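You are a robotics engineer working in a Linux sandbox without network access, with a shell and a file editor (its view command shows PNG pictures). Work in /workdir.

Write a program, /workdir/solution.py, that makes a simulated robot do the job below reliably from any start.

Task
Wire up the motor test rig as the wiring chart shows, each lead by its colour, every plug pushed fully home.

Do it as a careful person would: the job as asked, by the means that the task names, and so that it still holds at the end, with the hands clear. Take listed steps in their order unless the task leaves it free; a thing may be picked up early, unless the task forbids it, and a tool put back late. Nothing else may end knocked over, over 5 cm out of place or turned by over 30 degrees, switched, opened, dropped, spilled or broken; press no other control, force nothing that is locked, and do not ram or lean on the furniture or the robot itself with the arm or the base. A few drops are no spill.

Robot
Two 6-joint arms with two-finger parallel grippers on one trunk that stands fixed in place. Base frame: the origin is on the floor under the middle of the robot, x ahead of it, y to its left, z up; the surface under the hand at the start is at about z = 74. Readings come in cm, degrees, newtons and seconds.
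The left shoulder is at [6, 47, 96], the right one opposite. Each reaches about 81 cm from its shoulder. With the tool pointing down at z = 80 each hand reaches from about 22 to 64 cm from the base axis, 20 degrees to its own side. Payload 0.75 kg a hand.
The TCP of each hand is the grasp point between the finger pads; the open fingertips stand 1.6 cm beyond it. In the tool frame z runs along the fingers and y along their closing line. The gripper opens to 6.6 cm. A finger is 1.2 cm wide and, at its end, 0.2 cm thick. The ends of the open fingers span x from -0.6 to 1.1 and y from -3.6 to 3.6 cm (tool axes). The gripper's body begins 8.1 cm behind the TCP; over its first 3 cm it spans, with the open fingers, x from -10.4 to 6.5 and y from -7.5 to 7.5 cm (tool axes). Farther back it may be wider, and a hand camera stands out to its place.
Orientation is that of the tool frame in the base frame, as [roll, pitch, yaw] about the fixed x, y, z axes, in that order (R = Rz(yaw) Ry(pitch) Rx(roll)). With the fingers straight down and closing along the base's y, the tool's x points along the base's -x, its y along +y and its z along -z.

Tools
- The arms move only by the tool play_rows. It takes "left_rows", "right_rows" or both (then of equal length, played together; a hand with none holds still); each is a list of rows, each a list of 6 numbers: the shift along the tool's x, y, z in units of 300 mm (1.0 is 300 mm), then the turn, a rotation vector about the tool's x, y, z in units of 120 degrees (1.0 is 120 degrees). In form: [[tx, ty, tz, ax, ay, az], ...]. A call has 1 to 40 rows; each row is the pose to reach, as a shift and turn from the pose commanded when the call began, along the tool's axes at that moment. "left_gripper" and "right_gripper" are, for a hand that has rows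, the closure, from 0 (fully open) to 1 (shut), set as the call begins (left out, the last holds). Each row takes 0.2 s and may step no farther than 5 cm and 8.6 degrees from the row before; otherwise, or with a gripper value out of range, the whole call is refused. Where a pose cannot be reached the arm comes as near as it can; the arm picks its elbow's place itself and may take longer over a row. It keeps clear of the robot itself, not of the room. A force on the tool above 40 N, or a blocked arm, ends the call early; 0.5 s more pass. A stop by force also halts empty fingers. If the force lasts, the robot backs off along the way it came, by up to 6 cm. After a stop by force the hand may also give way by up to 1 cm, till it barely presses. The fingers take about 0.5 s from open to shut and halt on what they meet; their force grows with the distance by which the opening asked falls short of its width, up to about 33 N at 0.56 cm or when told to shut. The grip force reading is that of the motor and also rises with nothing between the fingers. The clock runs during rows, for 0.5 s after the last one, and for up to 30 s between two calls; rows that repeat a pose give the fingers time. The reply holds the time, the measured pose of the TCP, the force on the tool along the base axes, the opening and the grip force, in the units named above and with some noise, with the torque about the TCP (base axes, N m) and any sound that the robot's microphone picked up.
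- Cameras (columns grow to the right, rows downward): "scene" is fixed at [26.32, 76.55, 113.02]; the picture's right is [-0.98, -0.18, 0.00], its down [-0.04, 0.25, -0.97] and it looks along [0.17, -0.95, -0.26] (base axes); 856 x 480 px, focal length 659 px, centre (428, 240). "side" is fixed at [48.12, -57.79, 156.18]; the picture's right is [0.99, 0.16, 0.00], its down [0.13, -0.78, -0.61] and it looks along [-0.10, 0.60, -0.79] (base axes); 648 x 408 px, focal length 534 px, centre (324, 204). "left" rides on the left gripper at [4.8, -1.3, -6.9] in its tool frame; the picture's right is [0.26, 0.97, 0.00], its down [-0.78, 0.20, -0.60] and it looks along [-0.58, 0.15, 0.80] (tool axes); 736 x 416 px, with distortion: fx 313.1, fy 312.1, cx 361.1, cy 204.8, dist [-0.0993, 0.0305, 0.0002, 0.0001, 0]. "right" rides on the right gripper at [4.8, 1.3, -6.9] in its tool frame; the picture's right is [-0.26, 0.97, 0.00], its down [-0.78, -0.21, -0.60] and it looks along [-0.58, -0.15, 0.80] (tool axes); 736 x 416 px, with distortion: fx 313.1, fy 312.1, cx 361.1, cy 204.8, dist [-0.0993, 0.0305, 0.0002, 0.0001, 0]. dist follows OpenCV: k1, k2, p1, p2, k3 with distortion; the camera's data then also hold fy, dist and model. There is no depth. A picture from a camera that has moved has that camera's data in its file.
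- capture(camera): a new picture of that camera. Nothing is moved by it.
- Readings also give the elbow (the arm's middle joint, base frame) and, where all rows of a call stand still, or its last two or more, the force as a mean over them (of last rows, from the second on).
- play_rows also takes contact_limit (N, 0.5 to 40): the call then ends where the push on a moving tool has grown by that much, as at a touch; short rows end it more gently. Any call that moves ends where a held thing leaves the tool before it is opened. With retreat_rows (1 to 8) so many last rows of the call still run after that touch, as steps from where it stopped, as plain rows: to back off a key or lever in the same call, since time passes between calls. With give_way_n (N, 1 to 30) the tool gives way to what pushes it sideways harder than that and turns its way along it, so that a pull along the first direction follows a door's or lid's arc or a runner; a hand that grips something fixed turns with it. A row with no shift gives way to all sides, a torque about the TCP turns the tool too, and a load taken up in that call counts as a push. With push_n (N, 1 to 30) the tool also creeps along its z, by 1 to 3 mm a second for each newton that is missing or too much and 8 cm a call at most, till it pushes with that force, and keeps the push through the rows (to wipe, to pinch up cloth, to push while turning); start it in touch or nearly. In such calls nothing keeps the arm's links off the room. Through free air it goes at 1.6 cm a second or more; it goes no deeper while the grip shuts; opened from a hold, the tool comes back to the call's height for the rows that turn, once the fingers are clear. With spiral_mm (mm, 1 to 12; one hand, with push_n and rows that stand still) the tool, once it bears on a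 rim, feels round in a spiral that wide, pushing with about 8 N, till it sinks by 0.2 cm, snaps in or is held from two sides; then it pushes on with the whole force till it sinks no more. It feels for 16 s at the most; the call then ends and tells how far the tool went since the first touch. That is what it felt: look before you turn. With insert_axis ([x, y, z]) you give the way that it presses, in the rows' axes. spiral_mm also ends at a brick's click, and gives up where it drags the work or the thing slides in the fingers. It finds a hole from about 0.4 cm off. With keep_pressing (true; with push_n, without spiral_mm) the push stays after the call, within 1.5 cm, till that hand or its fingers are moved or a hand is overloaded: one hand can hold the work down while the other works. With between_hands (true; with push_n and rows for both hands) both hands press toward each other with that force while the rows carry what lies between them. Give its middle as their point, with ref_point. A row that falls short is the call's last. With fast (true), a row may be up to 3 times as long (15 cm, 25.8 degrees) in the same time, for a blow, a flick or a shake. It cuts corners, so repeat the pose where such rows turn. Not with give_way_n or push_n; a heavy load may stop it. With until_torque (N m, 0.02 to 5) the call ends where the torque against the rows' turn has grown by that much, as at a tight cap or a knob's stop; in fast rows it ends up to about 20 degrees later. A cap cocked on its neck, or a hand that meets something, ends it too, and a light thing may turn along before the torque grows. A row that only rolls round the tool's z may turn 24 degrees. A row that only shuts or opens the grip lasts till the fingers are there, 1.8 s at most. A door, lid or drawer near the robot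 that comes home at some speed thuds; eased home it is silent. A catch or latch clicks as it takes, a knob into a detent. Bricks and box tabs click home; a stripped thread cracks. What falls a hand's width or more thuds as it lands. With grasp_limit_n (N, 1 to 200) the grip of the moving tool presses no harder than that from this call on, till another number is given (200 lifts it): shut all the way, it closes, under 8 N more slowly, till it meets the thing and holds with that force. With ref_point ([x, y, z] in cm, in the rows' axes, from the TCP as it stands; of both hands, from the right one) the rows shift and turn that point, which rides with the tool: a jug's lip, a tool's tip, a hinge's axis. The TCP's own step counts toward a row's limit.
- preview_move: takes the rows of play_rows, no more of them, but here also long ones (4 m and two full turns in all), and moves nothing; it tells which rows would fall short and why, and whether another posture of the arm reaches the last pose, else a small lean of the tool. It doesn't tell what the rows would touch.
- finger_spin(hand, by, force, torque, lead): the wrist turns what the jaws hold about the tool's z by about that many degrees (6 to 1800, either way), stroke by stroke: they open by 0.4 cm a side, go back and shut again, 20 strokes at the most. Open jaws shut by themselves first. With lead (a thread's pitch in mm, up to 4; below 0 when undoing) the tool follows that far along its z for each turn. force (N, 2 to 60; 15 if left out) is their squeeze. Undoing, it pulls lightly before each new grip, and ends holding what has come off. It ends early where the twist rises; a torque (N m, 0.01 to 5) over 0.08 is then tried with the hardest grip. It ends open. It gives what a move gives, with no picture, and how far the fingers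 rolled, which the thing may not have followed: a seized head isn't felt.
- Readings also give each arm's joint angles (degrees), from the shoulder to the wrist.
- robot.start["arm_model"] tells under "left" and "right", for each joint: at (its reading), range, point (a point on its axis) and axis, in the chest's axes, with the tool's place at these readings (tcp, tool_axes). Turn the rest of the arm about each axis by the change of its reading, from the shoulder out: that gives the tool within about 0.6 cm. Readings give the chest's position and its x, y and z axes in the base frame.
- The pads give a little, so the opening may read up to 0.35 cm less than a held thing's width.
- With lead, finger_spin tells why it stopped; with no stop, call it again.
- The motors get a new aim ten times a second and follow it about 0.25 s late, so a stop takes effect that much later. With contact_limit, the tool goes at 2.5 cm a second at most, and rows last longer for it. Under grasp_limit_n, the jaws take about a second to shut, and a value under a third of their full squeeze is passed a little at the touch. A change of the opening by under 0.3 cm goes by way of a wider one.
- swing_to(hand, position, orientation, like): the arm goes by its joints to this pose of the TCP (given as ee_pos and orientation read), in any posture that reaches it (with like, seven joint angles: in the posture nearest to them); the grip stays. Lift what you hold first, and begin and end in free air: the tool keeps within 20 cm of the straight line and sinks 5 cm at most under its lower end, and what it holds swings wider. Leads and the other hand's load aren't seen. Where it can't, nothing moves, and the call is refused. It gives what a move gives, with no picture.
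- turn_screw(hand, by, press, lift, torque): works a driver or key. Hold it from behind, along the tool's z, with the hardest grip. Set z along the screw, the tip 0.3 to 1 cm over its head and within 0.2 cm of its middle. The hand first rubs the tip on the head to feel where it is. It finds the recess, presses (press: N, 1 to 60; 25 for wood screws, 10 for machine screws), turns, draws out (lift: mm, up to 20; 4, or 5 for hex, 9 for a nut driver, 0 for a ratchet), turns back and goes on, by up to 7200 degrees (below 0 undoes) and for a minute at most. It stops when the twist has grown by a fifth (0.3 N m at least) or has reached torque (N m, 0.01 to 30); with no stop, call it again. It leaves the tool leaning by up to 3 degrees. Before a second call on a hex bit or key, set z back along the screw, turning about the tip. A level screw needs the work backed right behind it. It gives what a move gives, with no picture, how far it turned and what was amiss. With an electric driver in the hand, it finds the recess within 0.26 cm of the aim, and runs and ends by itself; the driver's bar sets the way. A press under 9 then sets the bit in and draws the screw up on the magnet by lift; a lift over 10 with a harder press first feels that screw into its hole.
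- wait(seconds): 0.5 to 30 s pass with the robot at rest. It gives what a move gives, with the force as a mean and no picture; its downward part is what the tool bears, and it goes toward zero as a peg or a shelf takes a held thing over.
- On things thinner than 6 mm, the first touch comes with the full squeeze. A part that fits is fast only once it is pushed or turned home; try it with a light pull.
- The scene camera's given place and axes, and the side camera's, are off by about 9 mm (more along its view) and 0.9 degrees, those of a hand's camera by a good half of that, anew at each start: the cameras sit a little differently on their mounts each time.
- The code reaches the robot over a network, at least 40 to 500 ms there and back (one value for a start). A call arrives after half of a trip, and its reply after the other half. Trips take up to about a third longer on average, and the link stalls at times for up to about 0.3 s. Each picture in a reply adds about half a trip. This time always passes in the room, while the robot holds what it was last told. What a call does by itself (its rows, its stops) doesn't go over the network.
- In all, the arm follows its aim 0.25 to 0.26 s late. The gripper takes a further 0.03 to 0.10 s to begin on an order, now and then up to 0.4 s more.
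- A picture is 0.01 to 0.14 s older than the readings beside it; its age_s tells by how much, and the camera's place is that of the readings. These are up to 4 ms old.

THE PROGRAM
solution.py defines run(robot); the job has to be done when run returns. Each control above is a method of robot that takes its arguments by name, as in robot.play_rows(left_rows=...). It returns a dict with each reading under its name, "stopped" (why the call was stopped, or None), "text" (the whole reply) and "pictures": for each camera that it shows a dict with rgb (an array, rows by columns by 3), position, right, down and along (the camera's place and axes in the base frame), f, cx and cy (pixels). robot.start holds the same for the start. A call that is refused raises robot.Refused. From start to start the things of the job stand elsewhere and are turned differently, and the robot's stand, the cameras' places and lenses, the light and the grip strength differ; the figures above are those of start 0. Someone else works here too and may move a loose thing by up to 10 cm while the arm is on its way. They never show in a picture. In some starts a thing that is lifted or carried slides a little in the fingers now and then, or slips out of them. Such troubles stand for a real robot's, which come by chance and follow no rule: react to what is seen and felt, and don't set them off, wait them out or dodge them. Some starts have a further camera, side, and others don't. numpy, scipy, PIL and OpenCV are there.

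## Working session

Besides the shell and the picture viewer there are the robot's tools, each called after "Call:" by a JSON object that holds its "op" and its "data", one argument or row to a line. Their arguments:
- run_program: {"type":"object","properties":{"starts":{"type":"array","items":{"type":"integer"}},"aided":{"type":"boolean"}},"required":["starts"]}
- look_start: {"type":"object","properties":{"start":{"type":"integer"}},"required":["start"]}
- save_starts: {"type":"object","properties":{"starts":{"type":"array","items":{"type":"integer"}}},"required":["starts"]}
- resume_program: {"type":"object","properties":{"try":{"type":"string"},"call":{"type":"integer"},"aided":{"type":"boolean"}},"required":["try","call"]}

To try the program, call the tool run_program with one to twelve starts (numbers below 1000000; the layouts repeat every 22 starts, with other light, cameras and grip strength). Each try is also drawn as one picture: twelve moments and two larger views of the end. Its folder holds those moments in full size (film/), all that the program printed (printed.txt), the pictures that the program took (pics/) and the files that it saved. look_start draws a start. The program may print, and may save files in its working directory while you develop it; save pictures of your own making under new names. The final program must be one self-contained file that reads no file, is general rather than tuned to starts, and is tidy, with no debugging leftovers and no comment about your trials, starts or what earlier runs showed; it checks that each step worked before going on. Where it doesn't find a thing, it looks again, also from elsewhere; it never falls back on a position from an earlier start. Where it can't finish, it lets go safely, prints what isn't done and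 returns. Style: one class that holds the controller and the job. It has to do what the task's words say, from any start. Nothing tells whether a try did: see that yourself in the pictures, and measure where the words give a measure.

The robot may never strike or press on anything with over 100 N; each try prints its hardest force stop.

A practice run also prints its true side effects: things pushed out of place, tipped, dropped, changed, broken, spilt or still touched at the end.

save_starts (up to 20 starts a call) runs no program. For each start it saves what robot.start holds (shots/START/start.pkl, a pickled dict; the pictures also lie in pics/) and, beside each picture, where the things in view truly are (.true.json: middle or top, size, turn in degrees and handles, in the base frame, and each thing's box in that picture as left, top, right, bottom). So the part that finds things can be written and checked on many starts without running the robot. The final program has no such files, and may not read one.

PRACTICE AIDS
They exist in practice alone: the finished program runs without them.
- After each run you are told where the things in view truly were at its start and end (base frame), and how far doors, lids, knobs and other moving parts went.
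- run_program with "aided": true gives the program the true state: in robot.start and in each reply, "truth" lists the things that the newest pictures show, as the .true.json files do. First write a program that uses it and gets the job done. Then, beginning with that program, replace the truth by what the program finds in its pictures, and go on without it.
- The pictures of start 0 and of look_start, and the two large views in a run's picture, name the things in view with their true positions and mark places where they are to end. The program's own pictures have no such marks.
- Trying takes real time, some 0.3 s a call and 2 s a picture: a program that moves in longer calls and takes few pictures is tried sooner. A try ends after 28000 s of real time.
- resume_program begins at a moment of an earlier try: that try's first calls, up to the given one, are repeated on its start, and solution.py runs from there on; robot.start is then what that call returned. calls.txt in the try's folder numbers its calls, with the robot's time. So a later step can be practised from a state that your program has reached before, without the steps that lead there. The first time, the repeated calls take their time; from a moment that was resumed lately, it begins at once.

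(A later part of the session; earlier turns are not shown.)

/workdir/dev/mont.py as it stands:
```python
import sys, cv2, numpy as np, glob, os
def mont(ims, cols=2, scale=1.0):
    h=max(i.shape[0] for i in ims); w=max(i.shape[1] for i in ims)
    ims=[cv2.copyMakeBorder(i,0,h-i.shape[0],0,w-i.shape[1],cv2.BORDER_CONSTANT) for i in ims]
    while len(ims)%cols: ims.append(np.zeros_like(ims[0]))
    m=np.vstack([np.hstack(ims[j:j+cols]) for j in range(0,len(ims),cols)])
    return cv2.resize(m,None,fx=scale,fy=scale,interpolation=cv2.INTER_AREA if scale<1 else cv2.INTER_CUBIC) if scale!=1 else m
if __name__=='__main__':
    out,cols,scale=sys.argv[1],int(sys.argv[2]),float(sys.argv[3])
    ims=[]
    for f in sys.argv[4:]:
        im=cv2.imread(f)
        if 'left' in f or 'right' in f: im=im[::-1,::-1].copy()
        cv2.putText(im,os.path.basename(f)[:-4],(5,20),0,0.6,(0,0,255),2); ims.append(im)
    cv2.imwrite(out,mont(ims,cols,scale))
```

```bash
cd /workdir; cat dev/p2_plugs.py dev/p3_chart.py dev/p3_reach.py
```

```text
from p1_geometry import *

# Colours of the leads against the board's grey.
TINTS = {"black": (0.35, 0.35, 0.35), "red": (1.27, 0.45, 0.42), "yellow": (1.48, 1.2, 0.36),
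         "green": (0.4, 0.96, 0.55), "blue": (0.4, 0.64, 1.14)}


def in_sight(view, points):
    """Pixels of points in the camera's frame, and which of them the picture shows."""
    pixels = project(view, points)
    ahead = (points[..., 2] > 2) & (norm(points[..., :2], axis=-1) < 1.8 * points[..., 2])
    return pixels, ahead & visible(view, pixels)


def board_grid(step, height):
    x, y = np.meshgrid(np.arange(BOARD_FRONT - 1, FACE_X + 0.5, step), np.arange(-BOARD_SIDE, BOARD_SIDE, step))
    return np.stack([x, y, x * 0 + height], -1)


def board_colour(view, otherwise):
    """The board's colour in a picture, if enough of it shows."""
    pixels, seen = in_sight(view, carry(view.rig, board_grid(0.7, 0)))
    return np.median(sample(view.colour, pixels)[seen], 0) if seen.sum() > 40 else otherwise


def chroma(colours):
    level = colours.mean(-1, keepdims=True)
    return (colours - level) / (level + 0.15)


def likeness(colours, name):
    """How much colours, given against the board's, look like a lead's: about 1 on it, 0 off it."""
    found = chroma(colours)
    if name == "black":
        return np.clip(-np.log(colours.mean(-1) + 0.05), 0, np.maximum(2.6 - 12 * norm(found, axis=-1), 0.35))
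    wanted = chroma(np.array(TINTS[name], "f4"))
    along = found @ wanted / (wanted @ wanted)
    return np.clip(along - norm(found / norm(wanted) - along[..., None] * unit(wanted), axis=-1), 0, 1)


def tinted(view, name):
    """The view with one lead's colour as its only dark thing."""
    like = likeness(view.colour / view.white, name).astype("f4")
    return SimpleNamespace(**{**vars(view), "like": like, "signal": -100 * like, "grey": like * 0 + 80})


def plug_scores(view, poses, reach=0.13, least_seen=0.7):
    """How well a tinted view shows a plug at each pose in the camera, up to 1.

    Pairs of points, just within and just outside the silhouette, are compared part by part.
    """
    points, _, outward = np.moveaxis(plug_outline(poses), -2, 0)
    step = outward * np.maximum(reach, 1.3 * poses[:, 2, 3] / view.focal[0])[:, None, None]
    pin = np.broadcast_to(np.linspace((2.1, 0, 0), (2.9, 0, 0), 6), (len(poses), 6, 3))
    inner, outer = np.concatenate([points - step, -0.8 * pin], 1), np.concatenate([points + step, pin], 1)
    (inner, inner_seen), (outer, outer_seen) = (in_sight(view, carry(poses, p)) for p in (inner, outer))
    seen = inner_seen & outer_seen
    contrast = np.clip((sample(view.like, inner) - sample(view.like, outer)) / 0.45, -1, 1) * seen
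    mean = contrast.sum(1) / np.maximum(seen.sum(1), least_seen * seen.shape[1])
    starts = [0, 8, 11, 19, 27, 30, 38]
    parts = (np.add.reduceat(contrast, starts, 1) + 2 * mean[:, None]) / (np.add.reduceat(seen, starts, 1) + 2)
    return (mean + parts.min(1)) / 2


def climb(scores, pose, cm, degrees, rounds=4):
    """The pose near a given one that scores best, by drawing ever closer around the best draws."""
    random, wide = np.random.default_rng(0), np.sqrt(np.diag(spread(cm, degrees)))
    mean, sigma = np.zeros(6), wide
    for _ in range(rounds):
        twists = mean + sigma * random.standard_normal((250, 6))
        best = twists[np.argsort(-scores(pose @ twist_to_pose(twists)))[:12]]
        mean, sigma = best.mean(0), 1.2 * best.std(0) + 0.04 * wide
    return pose @ twist_to_pose(mean)


def grid(*axes):
    return np.array(list(product(*axes)), float).T


def thick_places(view):
    """Places and bearings at which something as thick as a barrel lies on the board of a tinted view."""
    plane = board_grid(0.2, BARREL_R)
    pixels, seen = in_sight(view, carry(view.rig, plane))
    like = np.where(seen, np.minimum(sample(view.like, pixels), 1), 0.3).astype("f4")
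    x, y = np.meshgrid(*[np.arange(-12, 13) * 0.2] * 2)
    bearings, responses = np.arange(0, 180, 15), []
    for angle in np.radians(bearings):
        along, across = x * np.cos(angle) + y * np.sin(angle), y * np.cos(angle) - x * np.sin(angle)
        bands = [(np.abs(along) < 1.2) & (np.abs(across - offset) < 0.27) for offset in (-1.3, -0.3, 0.3, 1.3)]
        means = [cv2.filter2D(like, -1, (band / band.sum()).astype("f4")) for band in bands]
        responses.append(np.minimum(means[1] - means[0], means[2] - means[3]))
    thick, sight = np.max(responses, 0), inv(view.rig)[:3, 3] - plane
    peaks = seen & (thick > 0.15) & (thick == cv2.dilate(thick, np.ones((11, 11))))
    peaks &= (norm(sight, axis=-1) < 42) & (unit(sight)[..., 2] > 0.33)
    places = np.c_[plane[peaks][:, :2], bearings[np.argmax(responses, 0)[peaks]]]
    return places[np.argsort(-thick[peaks])[:8]]


def find_plugs(view, name):
    """Plugs of a colour that lie on the board, best first; poses are in the rig frame."""
    view, plugs = tinted(view, name), []
    for (x, y, bearing), flip in product(thick_places(view), (0, 180)):
        pose = view.rig @ lying(x, y, bearing + flip)
        for cm, degrees, reach in (((0.6, 0.25, 0), 16, 0.18), ((0.25, 0.08, 0), 6, 0.08)):
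            pose = climb(lambda poses: plug_scores(view, poses, reach), pose, cm, (0, 0, degrees), 3)
        score, whole = plug_scores(view, pose[None])[0], in_sight(view, carry(pose, plug_solid()))[1].all()
        pose = inv(view.rig) @ pose
        if BOARD_FRONT < pose[0, 3] < FACE_X - BARREL_R:
            plugs.append(SimpleNamespace(pose=pose, score=score, whole=whole))
    plugs.sort(key=lambda plug: -plug.score)
    return [plug for k, plug in enumerate(plugs) if all(apart(plug.pose, other.pose) > 1.1 for other in plugs[:k])]


def find_held(view, name, expected):
    """Pose in the camera, and score, of a gripped plug that may have slid from where it is expected."""
    view, pose = tinted(view, name), expected
    for cm, degrees, reach in (((0.45, 0, 0.25), 10, 0.15), ((0.2, 0.02, 0.1), 4, 0.06)):
        pose = climb(lambda poses: plug_scores(view, poses, reach, 0.35), pose, cm, (0, degrees, 0))
    return pose, plug_scores(view, pose[None], 0.13, 0.35)[0]


def find_seated(view, name, socket):
    """Depth of the pin, and score, of the plug that sticks in a socket."""
    view, pose = tinted(view, name), view.rig @ at_socket(socket, 1.5)
    for cm, degrees, reach in (((0.5, 0.05, 0.05), 1.5, 0.15), ((0.15, 0.03, 0.03), 1, 0.06)):
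        pose = climb(lambda poses: plug_scores(view, poses, reach, 0.5), pose, cm, (0, degrees, degrees))
    return (inv(view.rig) @ pose)[0, 3] + PIN_END - FACE_X, plug_scores(view, pose[None], 0.13, 0.5)[0]


def at_socket(socket, depth, roll=0.0):
    """Pose of a plug whose pin is that deep in a socket (in front of it, below 0)."""
    at = np.multiply.outer(depth, (1, 0, 0)) + (FACE_X - PIN_END, SOCKETS[socket], SOCKET_Z)
    return frame(turn(0, roll), at)


def lying(x, y, yaw):
    return frame(turn(2, yaw), (x, y, BARREL_R))


def heading(pose):
    return np.degrees(np.arctan2(pose[1, 0], pose[0, 0]))


def apart(pose, other):
    return norm(pose[:3, 3] - other[:3, 3])
from p2_plugs import *

# The chart's sheet: its terminals, in the order of the sockets, and the boxes drawn around them.
TERMINALS = (19.73, 15.91, 8.73, 5.25, -0.64, -3.89, -7.18, -10.43, -16.63, -20.15)
TERMINAL_R, BOX_TOP, BOX_BOTTOM = 0.83, 7.26, -1.89
BOXES = ((22.87, 12.70), (10.85, 3.02), (1.29, -12.32), (-14.55, -22.30))
CHART_AT, CHART_LEAN = np.array([23.0, -6.0, 29.0]), 15
TABLE_Z = 74.0


def yellow_patches(view, camera):
    """Sight lines to the largest yellow patches, in the frame that the camera's pose is given in."""
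    free = view.colour[view.hidden == 0]
    white = np.median(free[free.mean(1) >= np.median(free.mean(1))], 0)
    mask = ((likeness(view.colour / white, "yellow") > 0.5) & (view.hidden == 0)).astype("u1")
    mask = cv2.morphologyEx(cv2.morphologyEx(mask, cv2.MORPH_OPEN, np.ones((5, 5))), cv2.MORPH_CLOSE, np.ones((15, 15)))
    _, _, stats, middles = cv2.connectedComponentsWithStats(mask)
    order = 1 + np.argsort(-stats[1:, cv2.CC_STAT_AREA])[:3]
    return [camera[:3, :3] @ sight_line(view, middles[k]) for k in order if stats[k, cv2.CC_STAT_AREA] > 300]


def rig_guesses(view, camera):
    """Poses of the rig, in the base frame, that would put the ammeter's face on a yellow patch."""
    middle, _, top, _ = FACES[1]
    face = np.array([FACE_X, middle, top / 2])
    drop = TABLE_Z + BOARD_HEIGHT + face[2] - camera[2, 3]
    return [frame(at=camera[:3, 3] + line * drop / line[2] - face)
            for line in yellow_patches(view, camera) if line[2] < -0.2]


def chart_outline():
    samples = []
    for y, angle in product(TERMINALS, np.radians(np.linspace(-45, 225, 10))):
        out = np.array([0, np.cos(angle), np.sin(angle)])
        samples.append(((0, y, 0) + TERMINAL_R * out, (0, -out[2], out[1]), out))
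    for left, right in BOXES[1:]:
        for y, sign in ((left, 1), (right, -1)):
            samples += straight_edge((0, y, BOX_BOTTOM + 0.6), (0, y, BOX_TOP - 0.6), (0, sign, 0), 14)
        for z, sign in ((BOX_TOP, 1), (BOX_BOTTOM, -1)):
            samples += straight_edge((0, left - 0.6, z), (0, right + 0.6, z), (0, 0, sign), 14)
    return np.array(samples, float)


def chart_colours(view):
    """The sockets that the chart joins with each colour, or None where it is not plainly seen."""
    camera, darkest = inv(view.rig), view.colour.min(2)
    inked = SimpleNamespace(**{**vars(view), "grey": darkest, "signal": darkest})
    fits = []
    for line in yellow_patches(view, camera):
        patch = camera[:3, 3] + line * (CHART_AT[0] - camera[0, 3]) / max(line[0], 0.1)
        if patch[2] > 15:
            sheet = frame(turn(1, CHART_LEAN), patch) @ shift(0, -np.mean(BOXES[1]), -(BOX_TOP + BOX_BOTTOM) / 2)
            fits.append(search_outline(inked, chart_outline(), view.rig @ sheet, spread((3, 2, 2), (1.5, 4, 4))))
    fit = max(fits, key=lambda fit: fit.matched, default=None)
    if fit is None or fit.matched < 110 or fit.share < 0.6:
        return None
    across, up = grid(*[np.linspace(-0.35, 0.35, 4)] * 2)
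    pixels, seen = in_sight(view, carry(fit.pose, np.array([np.c_[0 * up, y + across, up] for y in TERMINALS])))
    gaps = [(0, (a[1] + b[0]) / 2, z) for a, b in zip(BOXES, BOXES[1:]) for z in (-1, 1, 3, 5)]
    paper, paper_seen = in_sight(view, carry(fit.pose, np.array(gaps)))
    if not seen.all() or not paper_seen.any():
        return None
    inks = np.median(sample(view.colour, pixels), 1) / np.median(sample(view.colour, paper)[paper_seen], 0)
    names = list(TINTS) * 2
    likes = np.array([likeness(inks, name) for name in names])
    rows, terminals = linear_sum_assignment(-likes)
    if likes[rows, terminals].min() < 0.45:
        return None
    return {name: [list(SOCKETS)[k] for row, k in zip(rows, terminals) if names[row] == name] for name in TINTS}
from p2_plugs import *

# Boxes, as lowest and highest corner, that the hands keep clear of: instruments, motor, knobs, wall.
OBSTACLES = [((6.5, 19.9, -2), (16, 34.7, 10.8)), ((6.5, 5.6, -2), (16, 17, 10.8)),
             ((6.5, -17.1, -2), (16, 2.7, 6.9)), ((6.5, -31.9, -2), (16, -20.5, 10.8)),
             ((8.6, -13.5, 0), (14, -2.1, 12.6)), ((5.2, 21.1, 7.6), (7, 26, 9.6)),
             ((5.2, 6.9, 7.6), (7, 8.9, 9.6)), ((5.2, -30.7, 7.6), (7, -28.7, 9.6)),
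             ((14, -200, 13), (200, 200, 200))]
STAND = [((-60, -80, 0), (18, 80, 83.3))]  # in the base frame
GRIPPER_BOXES = [((-2.2, -7.5, -10.4), (2.2, 7.5, -7.4)), ((-11.2, -2.3, -13.6), (-3, 2.3, -9)),
                 ((3, -2.4, -9.6), (6.5, 2.4, -6.8)), ((-3.5, -3.5, -23), (3.5, 3.5, -10))]


def box_edges(low, high):
    points = grid(*(np.linspace(a, b, int((b - a) / 2) + 2) for a, b in zip(low, high))).T
    return points[((points == low) | (points == high)).sum(1) >= 2]


def finger_cloud(opening):
    wedge = FINGER_END + (FINGER_ROOT - FINGER_END) * np.linspace(0, 1.35, 7)[:, None, None]
    knuckle = grid((-2.5, 0, 2.7), (0.7, 2.8), (-4.4, -5.5, -7.4)).T
    return np.vstack([finger_points(np.vstack([*wedge, knuckle]), opening, side) for side in (1, -1)])


def box_gap(clouds, boxes):
    """Least distance from each point cloud to the boxes; below 0 inside them."""
    gaps = []
    for low, high in boxes:
        out = np.maximum(low - clouds, clouds - high)
        gaps.append((norm(np.maximum(out, 0), axis=-1) + np.minimum(out.max(-1), 0)).min(-1))
    return np.min(gaps, 0)


def excess(amount, scale):
    return (np.maximum(amount, 0) / scale) ** 2


def strain(joints):
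    """Cost of arm postures: rising toward a straight elbow or wrist, infinite past the limits."""
    _, dip, bend, roll, pitch, spin = np.moveaxis(joints, -1, 0)
    bad = (dip > -10) | (bend < 26) | (bend > 145) | (pitch < 14) | (pitch > 120)
    bad |= np.maximum(np.abs(roll), np.abs(spin)) > 168
    return np.where(bad, np.inf, excess(50 - bend, 15) + excess(28 - pitch, 8))


def grip(pitch):
    """Pose of the tool in the frame of the plug that it holds, leaning back by pitch."""
    rot = tool_rotation(0, pitch)
    return frame(rot, np.array([-0.15, 0, 0.1]) - rot @ (0.39, 0, 1.0))


def laying_spots():
    x, y, yaw = grid((-12, -8, -4), np.arange(-28, 29, 4), (-40, 0, 40))
    return frame(turn(2, yaw), np.c_[x, y, 0 * x + BARREL_R])


GRIPPER_BODY = np.vstack([box_edges(*box) for box in GRIPPER_BOXES])
```

```bash
cd /workdir; cat dev/p4_class.py
```

```text
from p3_reach import *
from p3_chart import *

# What each joint trails its command by through friction, and the least turn worth reversing for.
JOINT_LAG = np.array([0.14, 1.10, 0.50, 0.18, 0.26, 0.14])
JOINT_STEP = np.array([0.04, 0.12, 0.15, 0.12, 0.12, 0.2])
JOINT_PLAY = np.array([0.04, 0.04, 0.04, 0.12, 0.12, 0.12])
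JOINT_STIFFNESS = np.array([4.0, 3.5, 6.0, 1.1, 3.5, 3.0])  # N m a degree

UNKNOWNS = {"rig": np.s_[0:6], ("left", "joints"): np.s_[6:12], ("left", "mount"): np.s_[12:18],
            ("right", "joints"): np.s_[18:24], ("right", "mount"): np.s_[24:30]}
PRIOR_SIGMA = np.r_[4, 4, 1, np.radians([0.05, 0.05, 5]),
                    np.tile(np.r_[1.0, 0.5, 0.5, 2.5, 2.5, 2.5, 0.35, 0.35, 0.55, np.radians([0.4] * 3)], 2)]

# Places of the hands in the base frame: x, y outward, z, yaw inward and pitch. The first is for resting.
LOOKOUTS = [(28, 36, 105, 46, 44), (27, 20, 104, 20, 40), (28, 42, 104, 15, 40), (27, 8, 104, 35, 30)]
PICK_OPENING, RELEASE_OPENING = 2.5, 2.2
HOME_DEPTH = 1.8
HOVER, STAND_OFF = 5.0, 5.0
RELAY_COST = 12.0
AIM_OFFSETS = [(0, 0), (0, 0), (0, 0.28), (0, -0.28), (0.28, 0), (-0.28, 0)]
ROW_UNITS = np.r_[[30.0] * 3, [np.radians(120)] * 3]


class Wiring:
    """Finds the rig, reads its chart and plugs in the leads, one hand at a time."""

    def __init__(self, robot):
        self.robot = robot
        self.reading = robot.start
        self.command = {hand: self.joints(hand) for hand in HANDS}
        self.way = {hand: np.zeros(6) for hand in HANDS}
        self.resting = set()
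        self.rig_guess = np.eye(4)
        self.errors = np.zeros(len(PRIOR_SIGMA))
        self.covariance = np.diag(PRIOR_SIGMA ** 2)
        self.sightings = []
        self.residual = {hand: np.eye(4) for hand in HANDS}
        self.white = {}
        self.chart = {}
        self.plugged = set()
        self.loose = {colour: [] for colour in TINTS}
        self.held = None

    # ------------------------------------------------------------------------------ calibration

    def joints(self, hand):
        rot = Rotation.from_euler("xyz", self.reading[f"{hand}_orientation"], degrees=True).as_matrix()
        return inverse(hand, frame(rot, self.reading[f"{hand}_ee_pos"]))

    def opening(self, hand):
        return self.reading[f"{hand}_grip_width"]

    def rig(self):
        return self.rig_guess @ twist_to_pose(self.errors[UNKNOWNS["rig"]])

    def mount(self, hand):
        return nominal_mount(hand) @ twist_to_pose(self.errors[UNKNOWNS[hand, "mount"]])

    def tool_at(self, hand, joints):
        """Where the tool truly is, in the rig frame, at these joint readings."""
        return self.residual[hand] @ inv(self.rig()) @ forward(hand, joints + self.errors[UNKNOWNS[hand, "joints"]])

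    def tool(self, hand):
        return self.tool_at(hand, self.joints(hand))

    def joints_for(self, hand, tool):
        """Joint readings at which the tool truly is at a pose in the rig frame."""
        return inverse(hand, self.rig() @ inv(self.residual[hand]) @ tool) - self.errors[UNKNOWNS[hand, "joints"]]

    def predict(self, hand, joints):
        """Pose of the rig (of the fingers, without joints) in a hand's camera.

        Also gives its slopes against the unknowns and the scatter of single pictures.
        """
        slopes = np.zeros((6, len(self.errors)))
        if joints is None:
            slopes[:, UNKNOWNS[hand, "mount"]] = -adjoint(self.mount(hand))
            return inv(self.mount(hand)), slopes, spread(0.02, 0.15)
        joints, to_rig = joints + self.errors[UNKNOWNS[hand, "joints"]], inv(self.rig())
        tool, twists = to_rig @ forward(hand, joints), adjoint(to_rig) @ joint_twists(hand, joints)
        camera = tool @ self.mount(hand)
        slopes[:, UNKNOWNS["rig"]] = np.eye(6)
        slopes[:, UNKNOWNS[hand, "joints"]] = -twists
        slopes[:, UNKNOWNS[hand, "mount"]] = -adjoint(camera)
        scatter = twists * JOINT_PLAY ** 2 @ twists.T + adjoint(tool) @ spread(0.04, 0.08) @ adjoint(tool).T
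        return inv(camera), slopes, scatter

    def calibrate(self, hand, joints, fit):
        """Add a sighting, and fit the rig's place, the joints' offsets and the cameras' mounts to all."""
        self.sightings.append((hand, joints, fit))
        for tolerance in (200, 40, 20):
            normal, pull = np.diag(PRIOR_SIGMA ** -2), -self.errors / PRIOR_SIGMA ** 2
            for *seen_from, sighting in self.sightings:
                pose, slopes, scatter = self.predict(*seen_from)
                weight = np.linalg.solve(np.eye(6) + sighting.information @ scatter, sighting.information)
                misfit = pose_to_twist(inv(pose) @ sighting.pose)
                if sighting is not fit or tolerance < 200:
                    weight = weight / (1 + misfit @ weight @ misfit / tolerance)
                normal = normal + slopes.T @ weight @ slopes
                pull = pull + slopes.T @ weight @ misfit
            self.covariance = inv(normal)
            self.errors = self.errors + self.covariance @ pull

    def match(self, view, hand, joints, outline):
        prior, slopes, scatter = self.predict(hand, joints)
        return search_outline(view, outline, prior, slopes @ self.covariance @ slopes.T + scatter)

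    def learn_mount(self, view, hand):
        fit = self.match(view, hand, None, finger_outline(hand, self.opening(hand)))
        if fit.share > 0.7:
            self.calibrate(hand, None, fit)

    # ------------------------------------------------------------------------------------ sight

    def capture(self, hand):
        """A new picture of a hand's camera, with the fingers and what they hold masked."""
        view = make_view(self.robot.capture(camera=hand)["pictures"][hand])
        if self.held is None and self.opening(hand) > 2 and self.mount_is_unsure(hand):
            self.learn_mount(view, hand)
        solids = [carry(inv(self.mount(hand)), solid) for solid in finger_solids(self.opening(hand))]
        view.fingers = {side: cover(view, pair, 2) for side, pair in ((1, solids[:2]), (-1, solids[2:]))}
        view.hidden = view.fingers[1] | view.fingers[-1]
        return view

    def mount_is_unsure(self, hand):
        return sum(seen_by == hand and joints is None for seen_by, joints, _ in self.sightings) < 6

    def look(self, hand, view=None):
        """A picture placed against the rig's edges: view.rig is the rig's pose in the camera."""
        view, joints = view or self.capture(hand), self.joints(hand)
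        fingers = view.hidden
        plugs = [self.predict(hand, joints)[0] @ at_socket(socket, HOME_DEPTH) for socket in self.plugged]
        plugs += [inv(self.mount(hand)) @ self.held.pose] if self.held else []
        view.hidden = fingers | cover(view, [carry(plug, plug_solid()) for plug in plugs], 3)
        fit = self.match(view, hand, joints, RIG_OUTLINE)
        view.hidden, view.matched = fingers, fit.matched if fit.share > 0.5 and fit.matched >= 25 else 0
        if view.matched:
            self.calibrate(hand, joints, fit)
        expected = self.predict(hand, joints)[0]
        view.rig = fit.pose if view.matched else expected
        self.residual[hand] = inv(view.rig) @ expected
        self.white[hand] = view.white = board_colour(view, self.white.get(hand))
        return view

    def look_at(self, target, distance, yaw, pitch, hands=HANDS, opening=FULL_OPENING):
        """Look at a point from about that far and that way, in the half of the picture that is free."""
        turns, tips, nearer = grid(np.arange(-75, 76, 15), np.arange(-15, 16, 5), (1.0, 0.85, 1.15))
        rot = tool_rotation(yaw + turns, pitch + tips)
        options = []
        for hand in hands:
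            aim = carry(nominal_mount(hand), np.outer(distance * nearer, unit(np.array([0, -0.3, 1]))))
            tools = frame(rot, target - np.einsum("nij,nj->ni", rot, aim))
            costs = self.cost(hand, tools, opening, 3.5) + excess(5 - tools[:, 2, 3], 1)
            costs += (turns / 25) ** 2 + (tips / 8) ** 2 + ((nearer - 1) / 0.15) ** 2
            options.append((costs.min() + (hand in self.resting), hand, tools[costs.argmin()]))
        cost, hand, tool = min(options, key=lambda option: option[0])
        if not np.isfinite(cost):
            return None
        self.travel(hand, tool, opening)
        return self.look(hand)

    # ----------------------------------------------------------------------------------- motion

    def clearance(self, tools, opening):
        """Least gap between the gripper, at each of these poses, and its surroundings."""
        boxes = OBSTACLES + [((2.5, SOCKETS[socket] - 0.6, 3.3), (7, SOCKETS[socket] + 0.6, 4.5))
                             for socket in self.plugged]
        body, fingers = carry(tools, GRIPPER_BODY), carry(tools, finger_cloud(opening))
        return np.min([box_gap(body, boxes) - 0.5, box_gap(carry(self.rig(), body), STAND) - 0.5,
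                       box_gap(fingers, boxes), box_gap(carry(self.rig(), fingers), STAND),
                       body[..., 2].min(-1) - 1.8], 0)

    def cost(self, hand, tools, opening, room=1.0):
        """How unfit tool poses are, by the arm's posture and by the room around the gripper."""
        costs = strain(self.joints_for(hand, tools))
        reachable = np.isfinite(costs)
        gaps = self.clearance(tools[reachable], opening) / room
        costs[reachable] += np.where(gaps < 0.25, np.inf, excess(1 - gaps, 0.5))
        return costs

    def paced(self, hand, path, pace):
        """Joint waypoints cut into steps of at most pace cm and a like turn."""
        steps = []
        for start, end in zip([self.joints(hand)] + path, path):
            poses = forward(hand, np.linspace(start, end, 7))
            twists = np.array([pose_to_twist(step) for step in inv(poses[:-1]) @ poses[1:]])
            size = 6 * max(norm(twists[:, :3], axis=1).max() / pace,
                           np.degrees(norm(twists[:, 3:], axis=1).max()) / min(3 * pace, 6.0))
            count = int(max(size, np.abs(end - start).max() / 10)) + 1
            steps += list(np.linspace(start, end, count + 1)[1:])
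        return steps

    def lead(self, hand, steps):
        """Commands that make the joints, which trail by their friction, pass through the steps."""
        at, way, commands = self.joints(hand), self.way[hand], []
        lag = self.command[hand] - at
        for joints in steps:
            new_way = np.where(np.abs(joints - at) > JOINT_STEP, np.sign(joints - at), way)
            lag, way = lag + (new_way - way) * JOINT_LAG, new_way
            at = np.where((joints - at) * way > 0, joints, at)
            commands.append(at + lag)
        self.way[hand] = way
        return commands

    def play(self, hand, commands, opening=None):
        """Send joint commands as rows; raises where the arm is stopped or the held plug is lost."""
        self.resting.discard(hand)
        options = {} if opening is None else {f"{hand}_gripper": float(1 - opening / FULL_OPENING)}
        rows = list(self.bridged(hand, commands))
        for first in range(0, len(rows), 40):
            steps = inv(forward(hand, self.command[hand])) @ forward(hand, np.array(rows[first:first + 40]))
            options[f"{hand}_rows"] = [(pose_to_twist(step) / ROW_UNITS).tolist() for step in steps]
            self.reading = self.robot.play_rows(**options)
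            self.command[hand] = rows[first:first + 40][-1]
            if self.held and self.opening(hand) < 0.6:
                self.held = None
                problem = "the plug slipped out of the fingers"
            else:
                problem = self.reading["stopped"]
            if self.reading["stopped"]:
                self.command[hand], self.way[hand] = self.joints(hand), np.zeros(6)
            if problem:
                raise RuntimeError(problem)

    def bridged(self, hand, commands):
        """The commands, with rows put in where one would step too far."""
        for start, end in zip([self.command[hand]] + commands, commands):
            step = pose_to_twist(inv(forward(hand, start)) @ forward(hand, end))
            count = int(max(norm(step[:3]) / 4.7, np.degrees(norm(step[3:])) / 8.0)) + 1
            yield from np.linspace(start, end, count + 1)[1:]

    def move(self, hand, path, pace, opening=None):
        commands = self.lead(hand, self.paced(hand, path, pace))
        self.play(hand, commands + commands[-1:], opening)

    def glide(self, hand, tool, pace=0.6, opening=None):
        self.move(hand, [self.joints_for(hand, tool)], pace, opening)

    def travel(self, hand, tool, opening=None):
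        """Go to a far pose by the lowest way that keeps clear, after sending the other hand to rest."""
        for other in set(HANDS) - {hand} - self.resting:
            self.rest(other)
        self.move(hand, self.route(hand, tool, max(opening or 0, self.opening(hand))),
                  2.5 if self.held else 3.5, opening)

    def route(self, hand, goal, opening):
        here, options = self.tool(hand), []
        raised = [shift(-back, 0, up) for back, up in ((0, 2), (2, 4), (5, 7), (8, 12))]
        for vias in [[]] + [vias for lift in raised for vias in ([lift @ here], [lift @ goal],
                                                                [lift @ here, lift @ goal])]:
            path = [self.joints_for(hand, tool) for tool in vias + [goal]]
            if not np.isfinite([strain(joints) for joints in path[:-1]]).all():
                continue
            legs = [np.linspace(start, end, 12) for start, end in zip([self.joints(hand)] + path, path)]
            tools = self.tool_at(hand, np.vstack(legs))
            gaps = np.minimum(self.clearance(tools, opening), carry(tools, finger_cloud(opening))[..., 2].min(1) - 1)
            if self.held:
                gaps = np.minimum(gaps, box_gap(carry(tools @ self.held.pose, np.array([[PIN_END, 0, 0]])), OBSTACLES) - 1)
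            gone = np.r_[0, np.cumsum(norm(np.diff(tools[:, :3, 3], axis=0), axis=1))]
            wanted = np.minimum(2.5, np.minimum(gaps[0] + 0.3 * gone, gaps[-1] + 0.3 * (gone[-1] - gone)))
            options.append((max((wanted - gaps).max(), 0.2), path))
            if options[-1][0] <= 0.2:
                break
        return min(options, key=lambda option: option[0])[1]

    def lookout(self, hand, number):
        x, y, z, yaw, pitch = LOOKOUTS[number]
        return frame(tool_rotation(-SIDE[hand] * yaw, pitch), (x, SIDE[hand] * y, z))

    def rest(self, hand):
        goal = self.tool_at(hand, inverse(hand, self.lookout(hand, 0)))
        self.move(hand, self.route(hand, goal, self.opening(hand)), 3.5)
        self.resting.add(hand)

    def set_fingers(self, hand, opening):
        self.play(hand, [self.command[hand]] * 3, opening)

    # ---------------------------------------------------------------------------- getting ready

    def find_rig(self):
        """Find the rig by the ammeter's yellow face, from one lookout after another."""
        for hand in HANDS:
            self.learn_mount(make_view(self.robot.start["pictures"][hand]), hand)
        for number in range(len(LOOKOUTS)):
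            for hand in HANDS:
                self.move(hand, [inverse(hand, self.lookout(hand, number))], 3.5)
                view, joints = self.capture(hand), self.joints(hand)
                camera, fits = forward(hand, joints) @ self.mount(hand), []
                for self.rig_guess in rig_guesses(view, camera):
                    fit = self.match(view, hand, joints, RIG_OUTLINE)
                    fits.append((fit.matched * (fit.share > 0.6), self.rig_guess))
                matched, self.rig_guess = max(fits, key=lambda fit: fit[0], default=(0, self.rig_guess))
                if matched > 150 and self.look(hand, view).matched:
                    return
                self.move(hand, [inverse(hand, self.lookout(hand, 0))], 3.5)
        raise RuntimeError("the rig was not found")

    def learn_arm(self, hand):
        """Look at the rig from several postures, nearer each time, to learn how the arm truly stands."""
        side, good = SIDE[hand], 0
        for y, distance, yaw, pitch in ((14, 36, -25, 25), (12, 28, 0, 10), (20, 22, 10, 25), (4, 22, -55, 25),
                                        (14, 30, -10, 20), (20, 30, -30, 15), (8, 26, -30, 20)):
            view = self.look_at((2, side * y, 0), distance, side * yaw, pitch, [hand])
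            good += view is not None and view.matched > 80
            if good == 4:
                return
        raise RuntimeError(f"the {hand} camera does not make out the rig")
```

```bash
cd /workdir; cat dev/p5_job.py; cat dev/wrap.py dev/show.py dev/build.py
```

```text
    def read_chart(self):
        for aside, distance, yaw in ((0, 42, 0), (10, 46, -20), (-10, 46, 20), (0, 36, 25), (0, 50, -30)):
            view = self.look_at(CHART_AT + (0, aside, 0), distance, yaw, 56)
            self.chart = view and chart_colours(view) or {}
            if self.chart:
                return
        raise RuntimeError("the chart could not be read")

    # ---------------------------------------------------------------------------- loose plugs

    def note_plugs(self, view, colour):
        """Bring the list of a colour's loose plugs up to date; gives those that the picture shows."""
        found = [plug.pose for plug in find_plugs(view, colour) if plug.whole and plug.score > 0.5][:2]
        unseen = [pose for pose in self.loose[colour] if all(apart(pose, new) > 1.5 for new in found)
                  and not (in_sight(view, carry(view.rig @ pose, plug_solid()))[1].all()
                           and apart(pose, inv(view.rig)) < 30)]
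        self.loose[colour] = (found + unseen)[:2]
        return found

    def survey(self, colours, y=0.0, x=-6.0, distance=28):
        view = self.look_at((x, y, 0), distance, 0, 8)
        for colour in colours if view else ():
            self.note_plugs(view, colour)

    def locate(self, colour):
        """The loose plug of a colour that lies nearest the instruments; searches where none is known."""
        middle = np.mean([SOCKETS[socket] for socket in self.chart[colour]])
        spots = [(y, -6, 28) for y in sorted((0, -14, 14, -26, 26), key=lambda y: abs(y - middle / 3))]
        spots += [(y, x, 20) for y in range(-30, 31, 12) for x in (0, -11)]
        for spot in spots:
            if not self.loose[colour]:
                self.survey([colour], *spot)
        if not self.loose[colour]:
            raise RuntimeError(f"no loose {colour} plug was found")
        return max(self.loose[colour], key=lambda pose: pose[0, 3])

    # ------------------------------------------------------------------------------- planning

    def best_grasp(self, hand, plug, tool):
        """Cost and pose, in the plug's frame, of the best way to take a lying plug in that grip."""
        skew, roll = grid(np.arange(-20, 21, 5), np.arange(-20, 21, 5))
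        grasps = frame(turn(2, skew) @ turn(0, roll)) @ tool
        costs = self.cost(hand, plug @ grasps, PICK_OPENING) + (skew / 9) ** 2 + (roll / 11) ** 2
        costs += strain(self.joints_for(hand, shift(z=HOVER) @ plug @ grasps)) / 2
        return costs.min(), grasps[costs.argmin()]

    def best_roll(self, hand, socket, tool):
        """Cost and roll about the pin of the best way to push a plug home in that grip."""
        rolls = np.arange(-45.0, 46, 5)
        home, start = (at_socket(socket, depth, rolls) @ tool for depth in (HOME_DEPTH, -STAND_OFF))
        costs = self.cost(hand, home, RELEASE_OPENING - 0.4) + strain(self.joints_for(hand, start))
        costs += (rolls / 25) ** 2 + excess(70 - self.joints_for(hand, home)[:, 2], 12)
        return costs.min(), rolls[costs.argmin()]

    def spot_costs(self, hand, spots, tool, plug):
        """Cost of laying a plug, which comes from a given pose, at each spot, or of taking it there."""
        others = [pose for poses in self.loose.values() for pose in poses if pose is not plug]
        costs = self.cost(hand, spots @ tool, PICK_OPENING) + strain(self.joints_for(hand, shift(z=HOVER) @ spots @ tool))
        for other in others:
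            costs += excess(7 - norm(spots[:, :3, 3] - other[:3, 3], axis=1), 1)
        return costs + (norm(spots[:, :3, 3] - plug[:3, 3], axis=1) / 18) ** 2

    def plan(self, plug, socket):
        """Hand, grasp and grip for a plug, and a spot to lay it at where it can't go in directly."""
        ways = [(hand, grip(pitch), ((pitch - 30) / 8) ** 2) for hand, pitch in product(HANDS, (20, 28, 35, 42))]
        grasps = [self.best_grasp(hand, plug, tool) for hand, tool, _ in ways]
        pushes = [self.best_roll(hand, socket, tool)[0] + dislike for hand, tool, dislike in ways]
        options = [(cost + push, hand, grasp, tool, None)
                   for (hand, tool, _), (cost, grasp), push in zip(ways, grasps, pushes)]
        if min(option[0] for option in options) > RELAY_COST:
            spots = laying_spots()
            costs = [self.spot_costs(hand, spots, tool, plug) for hand, tool, _ in ways]
            onward = np.min([cost + push for cost, push in zip(costs, pushes)], 0)
            for (hand, tool, dislike), (cost, grasp), laying in zip(ways, grasps, costs):
                totals = RELAY_COST + cost + (dislike + laying) / 2 + onward
                options.append((totals.min(), hand, grasp, tool, spots[totals.argmin()]))
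        cost, *plan = min(options, key=lambda option: option[0])
        if not np.isfinite(cost):
            raise RuntimeError("the plug lies out of reach")
        return plan

    # ------------------------------------------------------------------------------- handling

    def sight_plug(self, hand, colour, plug):
        """The lying plug's pose as now seen; raises where it is no longer about there."""
        for pose in self.note_plugs(self.look(hand), colour):
            if apart(pose, plug) < 1.5 and pose[:3, 0] @ plug[:3, 0] > np.cos(np.radians(20)):
                return pose
        raise RuntimeError("the plug is not where it was")

    def pick(self, hand, colour, plug, grasp, tool):
        self.travel(hand, shift(z=HOVER) @ plug @ grasp, PICK_OPENING)
        for heights in ((3.3, 1.8), (0.8, 0)):
            plug = self.sight_plug(hand, colour, plug)
            for height in heights:
                self.glide(hand, shift(z=height) @ plug @ grasp, 0.8)
        along, _, up = (inv(self.tool(hand) @ inv(tool)) @ plug)[:3, 3]
        self.loose[colour] = [pose for pose in self.loose[colour] if pose is not plug]
        self.set_fingers(hand, 0)
        if not 0.8 < self.opening(hand) < 1.3:
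            raise RuntimeError("the fingers did not close on a plug")
        self.held = SimpleNamespace(hand=hand, colour=colour, pose=inv(tool) @ shift(along, 0, up))
        self.glide(hand, shift(z=HOVER) @ self.tool(hand), 1.5)
        self.check_held(hand)

    def check_held(self, hand):
        """Look how the plug now sits in the fingers, and where the hand is."""
        view = self.look(hand)
        if self.held.colour != "black":
            view.hidden = view.fingers[-SIDE[hand]]
        pose, score = find_held(view, self.held.colour, inv(self.mount(hand)) @ self.held.pose)
        if score < 0.4:
            raise RuntimeError("no plug is seen in the fingers")
        self.held.pose = self.mount(hand) @ pose

    def lay_down(self, hand, spot=None):
        """Put the held plug on the board, at a given spot or at a free one nearby."""
        tool, colour = inv(self.held.pose), self.held.colour
        if spot is None:
            spots = laying_spots()
            spot = spots[self.spot_costs(hand, spots, tool, self.tool(hand) @ self.held.pose).argmin()]
        fingertips = carry(spot @ tool, finger_cloud(self.opening(hand)))[:, 2].min()
        goal = shift(z=max(0.15 - fingertips, 0.1)) @ spot @ tool
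        self.travel(hand, shift(z=HOVER) @ goal)
        self.look(hand)
        for height in (2.5, 1.0, 0):
            self.glide(hand, shift(z=height) @ goal, 0.8)
        self.held = None
        self.loose[colour] = [spot] + self.loose[colour][:1]
        self.set_fingers(hand, PICK_OPENING)
        self.glide(hand, shift(z=HOVER) @ goal, 1.2)
        self.note_plugs(self.look(hand), colour)

    def pin(self, hand, socket):
        """The held pin's tip against a socket's mouth: depth, to the left and up."""
        return carry(self.tool(hand) @ self.held.pose, np.array([PIN_END, 0, 0])) - (FACE_X, SOCKETS[socket], SOCKET_Z)

    def insert(self, hand, socket):
        """Bring the pin before the socket and push; after a miss, aim a little to one side."""
        offsets = list(AIM_OFFSETS)
        for _ in range(len(offsets) + 4):
            cost, roll = self.best_roll(hand, socket, inv(self.held.pose))
            if not np.isfinite(cost) or not offsets:
                break

            def aim(depth):
                return shift(0, *offsets[0]) @ at_socket(socket, depth, roll) @ inv(self.held.pose)

            self.travel(hand, aim(-STAND_OFF))
            for depths in ((-3.2, -2.1), (-1.4, -0.9), (-0.4,)):
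                self.check_held(hand)
                for depth in depths:
                    self.glide(hand, aim(depth))
            if norm(self.pin(hand, socket)[1:] - offsets[0]) < 0.22:
                if self.push(hand, socket, aim):
                    return
                offsets.pop(0)
            self.glide(hand, aim(-STAND_OFF))
            self.check_held(hand)
        raise RuntimeError(f"the plug did not go into {socket}")

    def push(self, hand, socket, aim):
        """Slide the pin in and press until it snaps home; tells whether it did."""
        lag = self.command[hand] - self.joints(hand)
        unloaded, depth, home = lag - self.way[hand] * JOINT_LAG, self.pin(hand, socket)[0], False
        for newtons, goal in ((0, 0.1), (1, 0.55), (3, 0.95), (6, None), (10, None), (14, None),
                              (17, None), (20, None), (23, None), (26, None), (29, None)):
            joints = self.joints_for(hand, aim(goal or min(depth + 0.3, HOME_DEPTH + 0.2)))
            try:
                self.play(hand, [joints + lag + self.give(hand, joints, newtons)] * 3)
            except RuntimeError:
                if not self.held:
                    raise
            depth, home = self.pin(hand, socket)[0], "snap" in str(self.reading.get("heard"))
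            if home or self.reading["stopped"] or depth > HOME_DEPTH + 0.6 or (newtons >= 3 and depth < 0.55):
                break
        self.play(hand, [self.joints(hand) + unloaded] * 3)
        self.way[hand] = np.zeros(6)
        return home

    def give(self, hand, joints, newtons):
        """By how much the soft joints give way when the pin presses with that force."""
        twists = np.degrees(joint_twists(hand, joints))
        pin = carry(forward(hand, joints) @ self.held.pose, np.array([PIN_END, 0, 0]))
        levers = (twists[:3].T + np.cross(twists[3:].T, pin)) @ self.rig()[:3, 0] / 100
        return newtons * levers / JOINT_STIFFNESS

    def let_go(self, hand, socket):
        """Release the plug in its socket, draw back and look whether it sits home."""
        colour, self.held = self.held.colour, None
        self.plugged.add(socket)
        self.set_fingers(hand, RELEASE_OPENING)
        self.glide(hand, self.tool(hand) @ shift(z=-4.5), 0.8)
        return find_seated(self.look(hand), colour, socket)

    # -------------------------------------------------------------------------------- the job

    def connect(self, colour):
        """Take one plug of a lead to a socket, or to a spot from where it can go there."""
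        plug = self.locate(colour)
        socket = min(set(self.chart[colour]) - self.plugged, key=lambda socket: SOCKETS[socket] * plug[1, 0])
        hand, grasp, tool, spot = self.plan(plug, socket)
        self.pick(hand, colour, plug, grasp, tool)
        if spot is None:
            self.insert(hand, socket)
            self.let_go(hand, socket)
        else:
            self.lay_down(hand, spot)

    def recover(self):
        """After a failed step: lay down what is held, and lift the hands off the work."""
        if self.held:
            self.lay_down(self.held.hand)
        for hand in set(HANDS) - self.resting:
            if self.opening(hand) < 2:
                self.set_fingers(hand, RELEASE_OPENING)
            if self.tool(hand)[2, 3] < HOVER:
                self.glide(hand, self.tool(hand) @ shift(z=-4), 1.0)

    def wire(self, colour):
        for _ in range(10):
            if self.plugged >= set(self.chart[colour]):
                return
            try:
                self.connect(colour)
            except RuntimeError as problem:
                print(f"{colour} lead: {problem}")
                self.recover()

    def prepare(self):
        self.find_rig()
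        for hand in HANDS:
            self.learn_arm(hand)
        self.read_chart()
        self.survey(TINTS)

    def work(self):
        self.prepare()
        for colour in sorted(TINTS, key=lambda colour: -max([pose[0, 3] for pose in self.loose[colour]], default=-99)):
            self.wire(colour)
        for hand in set(HANDS) - self.resting:
            self.rest(hand)
        print("Not plugged:", set(SOCKETS) - self.plugged)
"""Development wrapper: logs calls, pictures and perception results."""
import sys; sys.path.insert(0,'/workdir/dev')
import sol, pickle, time, traceback, copy
from sol import *
np.set_printoptions(precision=2, suppress=True, linewidth=220)
def pack(r):
    r=dict(r); r['pictures']={k:{**p,'rgb':cv2.imencode('.png',p['rgb'],[16,1])[1]} for k,p in r.get('pictures',{}).items()}; return r
def unpack(r):
    r=dict(r); r['pictures']={k:{**p,'rgb':cv2.imdecode(p['rgb'],1)} for k,p in r.get('pictures',{}).items()}; return r
class Tap:
    def __init__(s,robot,out): s.r=robot; s.start=robot.start; s.Refused=robot.Refused; s.log=[]; s.truth=robot.start.get('truth') or []; s.out=out; s.cap=None
    def __getattr__(s,n):
        def f(**kw):
            r=getattr(s.r,n)(**kw); s.log.append((n,kw,pack(r)))
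            if n=='capture':
                s.cap=len(s.log)-1
                if r.get('truth'): s.truth=r['truth']
            elif r.get('stopped') or r.get('heard'): s.out('   >>',r.get('stopped'),r.get('heard'))
            return r
        return f
class Replay:
    Refused=ValueError
    def __init__(s,D): s.start=unpack(D['start']); s.it=iter(D['log'])
    def __getattr__(s,n):
        def f(**kw):
            m,_,r=next(s.it); assert m==n,(m,n); return unpack(r)
        return f
def debug(robot,job=lambda w:w.work(),save=True,cls=None):
    F=open('debug.txt','w') if save else sys.stdout; P=[]; t0=time.time()
    def out(*a): print(f'[{len(tap.log)}]',*a,file=F,flush=True)
    tap=Tap(robot,out); G=None
    for x in tap.truth:
        if 'rig' in x['name']: G=frame(turn(2,x['yaw']+90),x['centre'][:2]+[75.4])@shift(y=-.23)
    def true_plugs(c): return [carry(inv(G),np.array(x['centre'])) for x in tap.truth if x['name']==c+' plug'] if G is not None else []
    def miss(c,pose):
        p=carry(pose,np.array([.5,0,0])); T=true_plugs(c)
        return min((p-t for t in T),key=norm) if T else None
    def spy(name,show):
        g=getattr(sol,name); g=getattr(g,'raw',g)
        def f(view,*a):
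            r=g(view,*a); P.append(dict(fn=name,cap=tap.cap,rig=getattr(view,'rig',None),hidden=cv2.imencode('.png',view.hidden)[1],white=getattr(view,'white',None),args=a,res=r,true={c:true_plugs(c) for c in TINTS}))
            out('  ',name,*show(view,r,*a)); return r
        f.raw=g; setattr(sol,name,f)
    R=lambda x:round(float(x),2)
    spy('find_plugs',lambda v,r,c:[c]+[f'{p.pose[:2,3]} {heading(p.pose):.0f} s{p.score:.2f}{"" if p.whole else " part"} e{miss(c,p.pose)}' for p in r if p.score>.35])
    def held(v,r,c,e):
        d=pose_to_twist(inv(e)@r[0]); return [c,'s',R(r[1]),'moved',d[[0,1,2]],R(np.degrees(d[4])),'e',miss(c,inv(v.rig)@r[0])]
    spy('find_held',held)
    spy('find_seated',lambda v,r,c,s:[c,s,'depth',R(r[0]),'s',R(r[1]),'true',[t for t in true_plugs(c) if abs(t[1]-SOCKETS[s])<1.5 and t[2]>2]])
    spy('chart_colours',lambda v,r:[r])
    spy('rig_guesses',lambda v,r,c:[[g[:2,3] for g in r],'true',None if G is None else G[:2,3]])
    class W(cls or Wiring):
        def look(s,hand,view=None):
            v=super().look(hand,view); e=pose_to_twist(inv(s.tool(hand))@inv(s.residual[hand])@s.tool(hand))
            out(' look',hand,v.matched,'at',s.tool(hand)[:3,3],'res',e[:3],np.degrees(e[3:]))
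            P.append(dict(fn='look',cap=tap.cap,rig=v.rig,hand=hand,matched=v.matched,mount=s.mount(hand),opening=s.opening(hand))); return v
        def glide(s,hand,tool,*a,**k):
            super().glide(hand,tool,*a,**k); out(' glide',tool[:3,3],'err',s.tool(hand)[:3,3]-tool[:3,3])
        def travel(s,hand,tool,*a,**k):
            super().travel(hand,tool,*a,**k); out(' travel',hand,tool[:3,3],'err',s.tool(hand)[:3,3]-tool[:3,3],'q',s.joints(hand).round())
        def route(s,hand,goal,op):
            p=super().route(hand,goal,op)
            if len(p)>1: out('  via',[s.tool_at(hand,q)[:3,3].round(1) for q in p[:-1]])
            return p
        def plan(s,plug,socket):
            r=super().plan(plug,socket); e=Rotation.from_matrix((r[1]@inv(r[2]))[:3,:3]).as_euler('ZXY',degrees=True)
            out('PLAN',socket,r[0],'from',plug[:2,3],round(heading(plug)),'pitch',round(np.degrees(np.arcsin(r[2][0,2]))),'skew,roll',e[:2].round(),'spot',None if r[3] is None else (r[3][:2,3],round(heading(r[3])))); return r
        def push(s,hand,socket,aim):
            s.sock=socket; s.F0=np.array(s.reading[hand+'_wrist_force']); out(' push from',s.pin(hand,socket),'F0',s.F0,'q',s.joints(hand).round())
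            try: r=super().push(hand,socket,aim)
            finally: s.sock=None
            out(' PUSH',socket,r); return r
        sock=None
        def play(s,hand,commands,opening=None):
            try: super().play(hand,commands,opening)
            finally:
                if s.sock and s.held: out('   pin',s.pin(hand,s.sock),'dF',(np.array(s.reading[hand+'_wrist_force'])-s.F0)@s.rig()[:3,:3],'|F|',R(norm(s.reading[hand+'_wrist_force'])))
        def set_fingers(s,hand,op):
            super().set_fingers(hand,op); out(' fingers',s.opening(hand),s.reading[hand+'_gripper_force'])
        def recover(s):
            out('RECOVER',repr(sys.exc_info()[1])); super().recover()
    w=W(tap)
    try: job(w)
    except Exception: traceback.print_exc(file=F); print(traceback.format_exc()[-600:])
    finally:
        out('rig',pose_to_twist(inv(G)@w.rig())*[1,1,1,57.3,57.3,57.3] if G is not None else w.rig()[:3,3],[w.errors[UNKNOWNS[h,'joints']] for h in HANDS])
        print('calls',len(tap.log),'clock',w.reading['clock'],'real',round(time.time()-t0))
        if save: pickle.dump(dict(start=pack(tap.start),log=tap.log,P=P,G=G),open('log.pkl','wb'))
    return w
"""show.py run cap... : draws the perception results of these captures (log index as printed)."""
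import sys; sys.path.insert(0,'/workdir/dev')
from wrap import *
from mont import mont
def load(run): return pickle.load(open(f'/workdir/runs/{run}/log.pkl','rb'))
def pic(D,cap): return list(unpack(D['log'][cap][2])['pictures'].values())[0]
def view_of(D,e):
    v=make_view(pic(D,e['cap'])); v.rig=e['rig']; v.hidden=cv2.imdecode(e['hidden'],0); v.white=e['white']; return v
def bgr(p,g=.7): return (255*(p['rgb']/255.)**g).astype('u1')[...,::-1].copy()
def dots(im,px,col,k=1):
    for p in px: cv2.circle(im,tuple(int(x) for x in (p*k+(k-1)/2)*16),10 if k==1 else 20,col,-1,cv2.LINE_AA,4)
def draw_plug(im,v,P,col=(255,0,255),k=1):
    dots(im,project(v,carry(P,plug_outline(P)[:,0])),col,k); dots(im,project(v,carry(P,np.linspace((2.3,0,0),(3.1,0,0),3))),(0,0,255),k)
def draw(D,cap,k=1,crop=None):
    p=pic(D,cap); v=make_view(p); im=cv2.resize(bgr(p),None,fx=k,fy=k,interpolation=cv2.INTER_CUBIC)
    for e in D['P']:
        if e['cap']!=cap: continue
        if e['fn']=='look':
            px,_,ok=project_outline(v,e['rig'],RIG_OUTLINE); dots(im,px[ok],(0,255,0),k)
        if e['fn']=='find_plugs':
            for r in e['res']:
                if r.score>.35: draw_plug(im,v,e['rig']@r.pose,k=k)
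        if e['fn']=='find_held': draw_plug(im,v,e['res'][0],k=k)
        if e['fn']=='find_seated': draw_plug(im,v,e['rig']@at_socket(e['args'][1],e['res'][0]),k=k)
    im=im[::-1,::-1].copy()
    if crop: im=im[crop[1]*k:crop[3]*k,crop[0]*k:crop[2]*k].copy()
    cv2.putText(im,str(cap+1),(5,18),0,.6,(0,255,255),2); return im
if __name__=='__main__':
    D=load(sys.argv[1]); a=sys.argv[2:]
    if a[0]=='z': cv2.imwrite('/workdir/v/a.jpg',mont([draw(D,int(c)-1,3,(285,170,445,340)) for c in a[1:]],3))
    else: cv2.imwrite('/workdir/v/a.jpg',mont([draw(D,int(c)-1) for c in a],2))
import re
parts=[open(f'/workdir/dev/{n}.py').read() for n in ('p1_geometry','p2_plugs','p3_chart','p3_reach','p4_class','p5_job')]
s=parts[0]
for p in parts[1:5]: s+='\n'+re.sub(r'from p\w+ import \*\n','',p)
s+=parts[5]+'\n\ndef run(robot):\n    Wiring(robot).work()\n'
open('/workdir/dev/sol.py','w').write(s)
```

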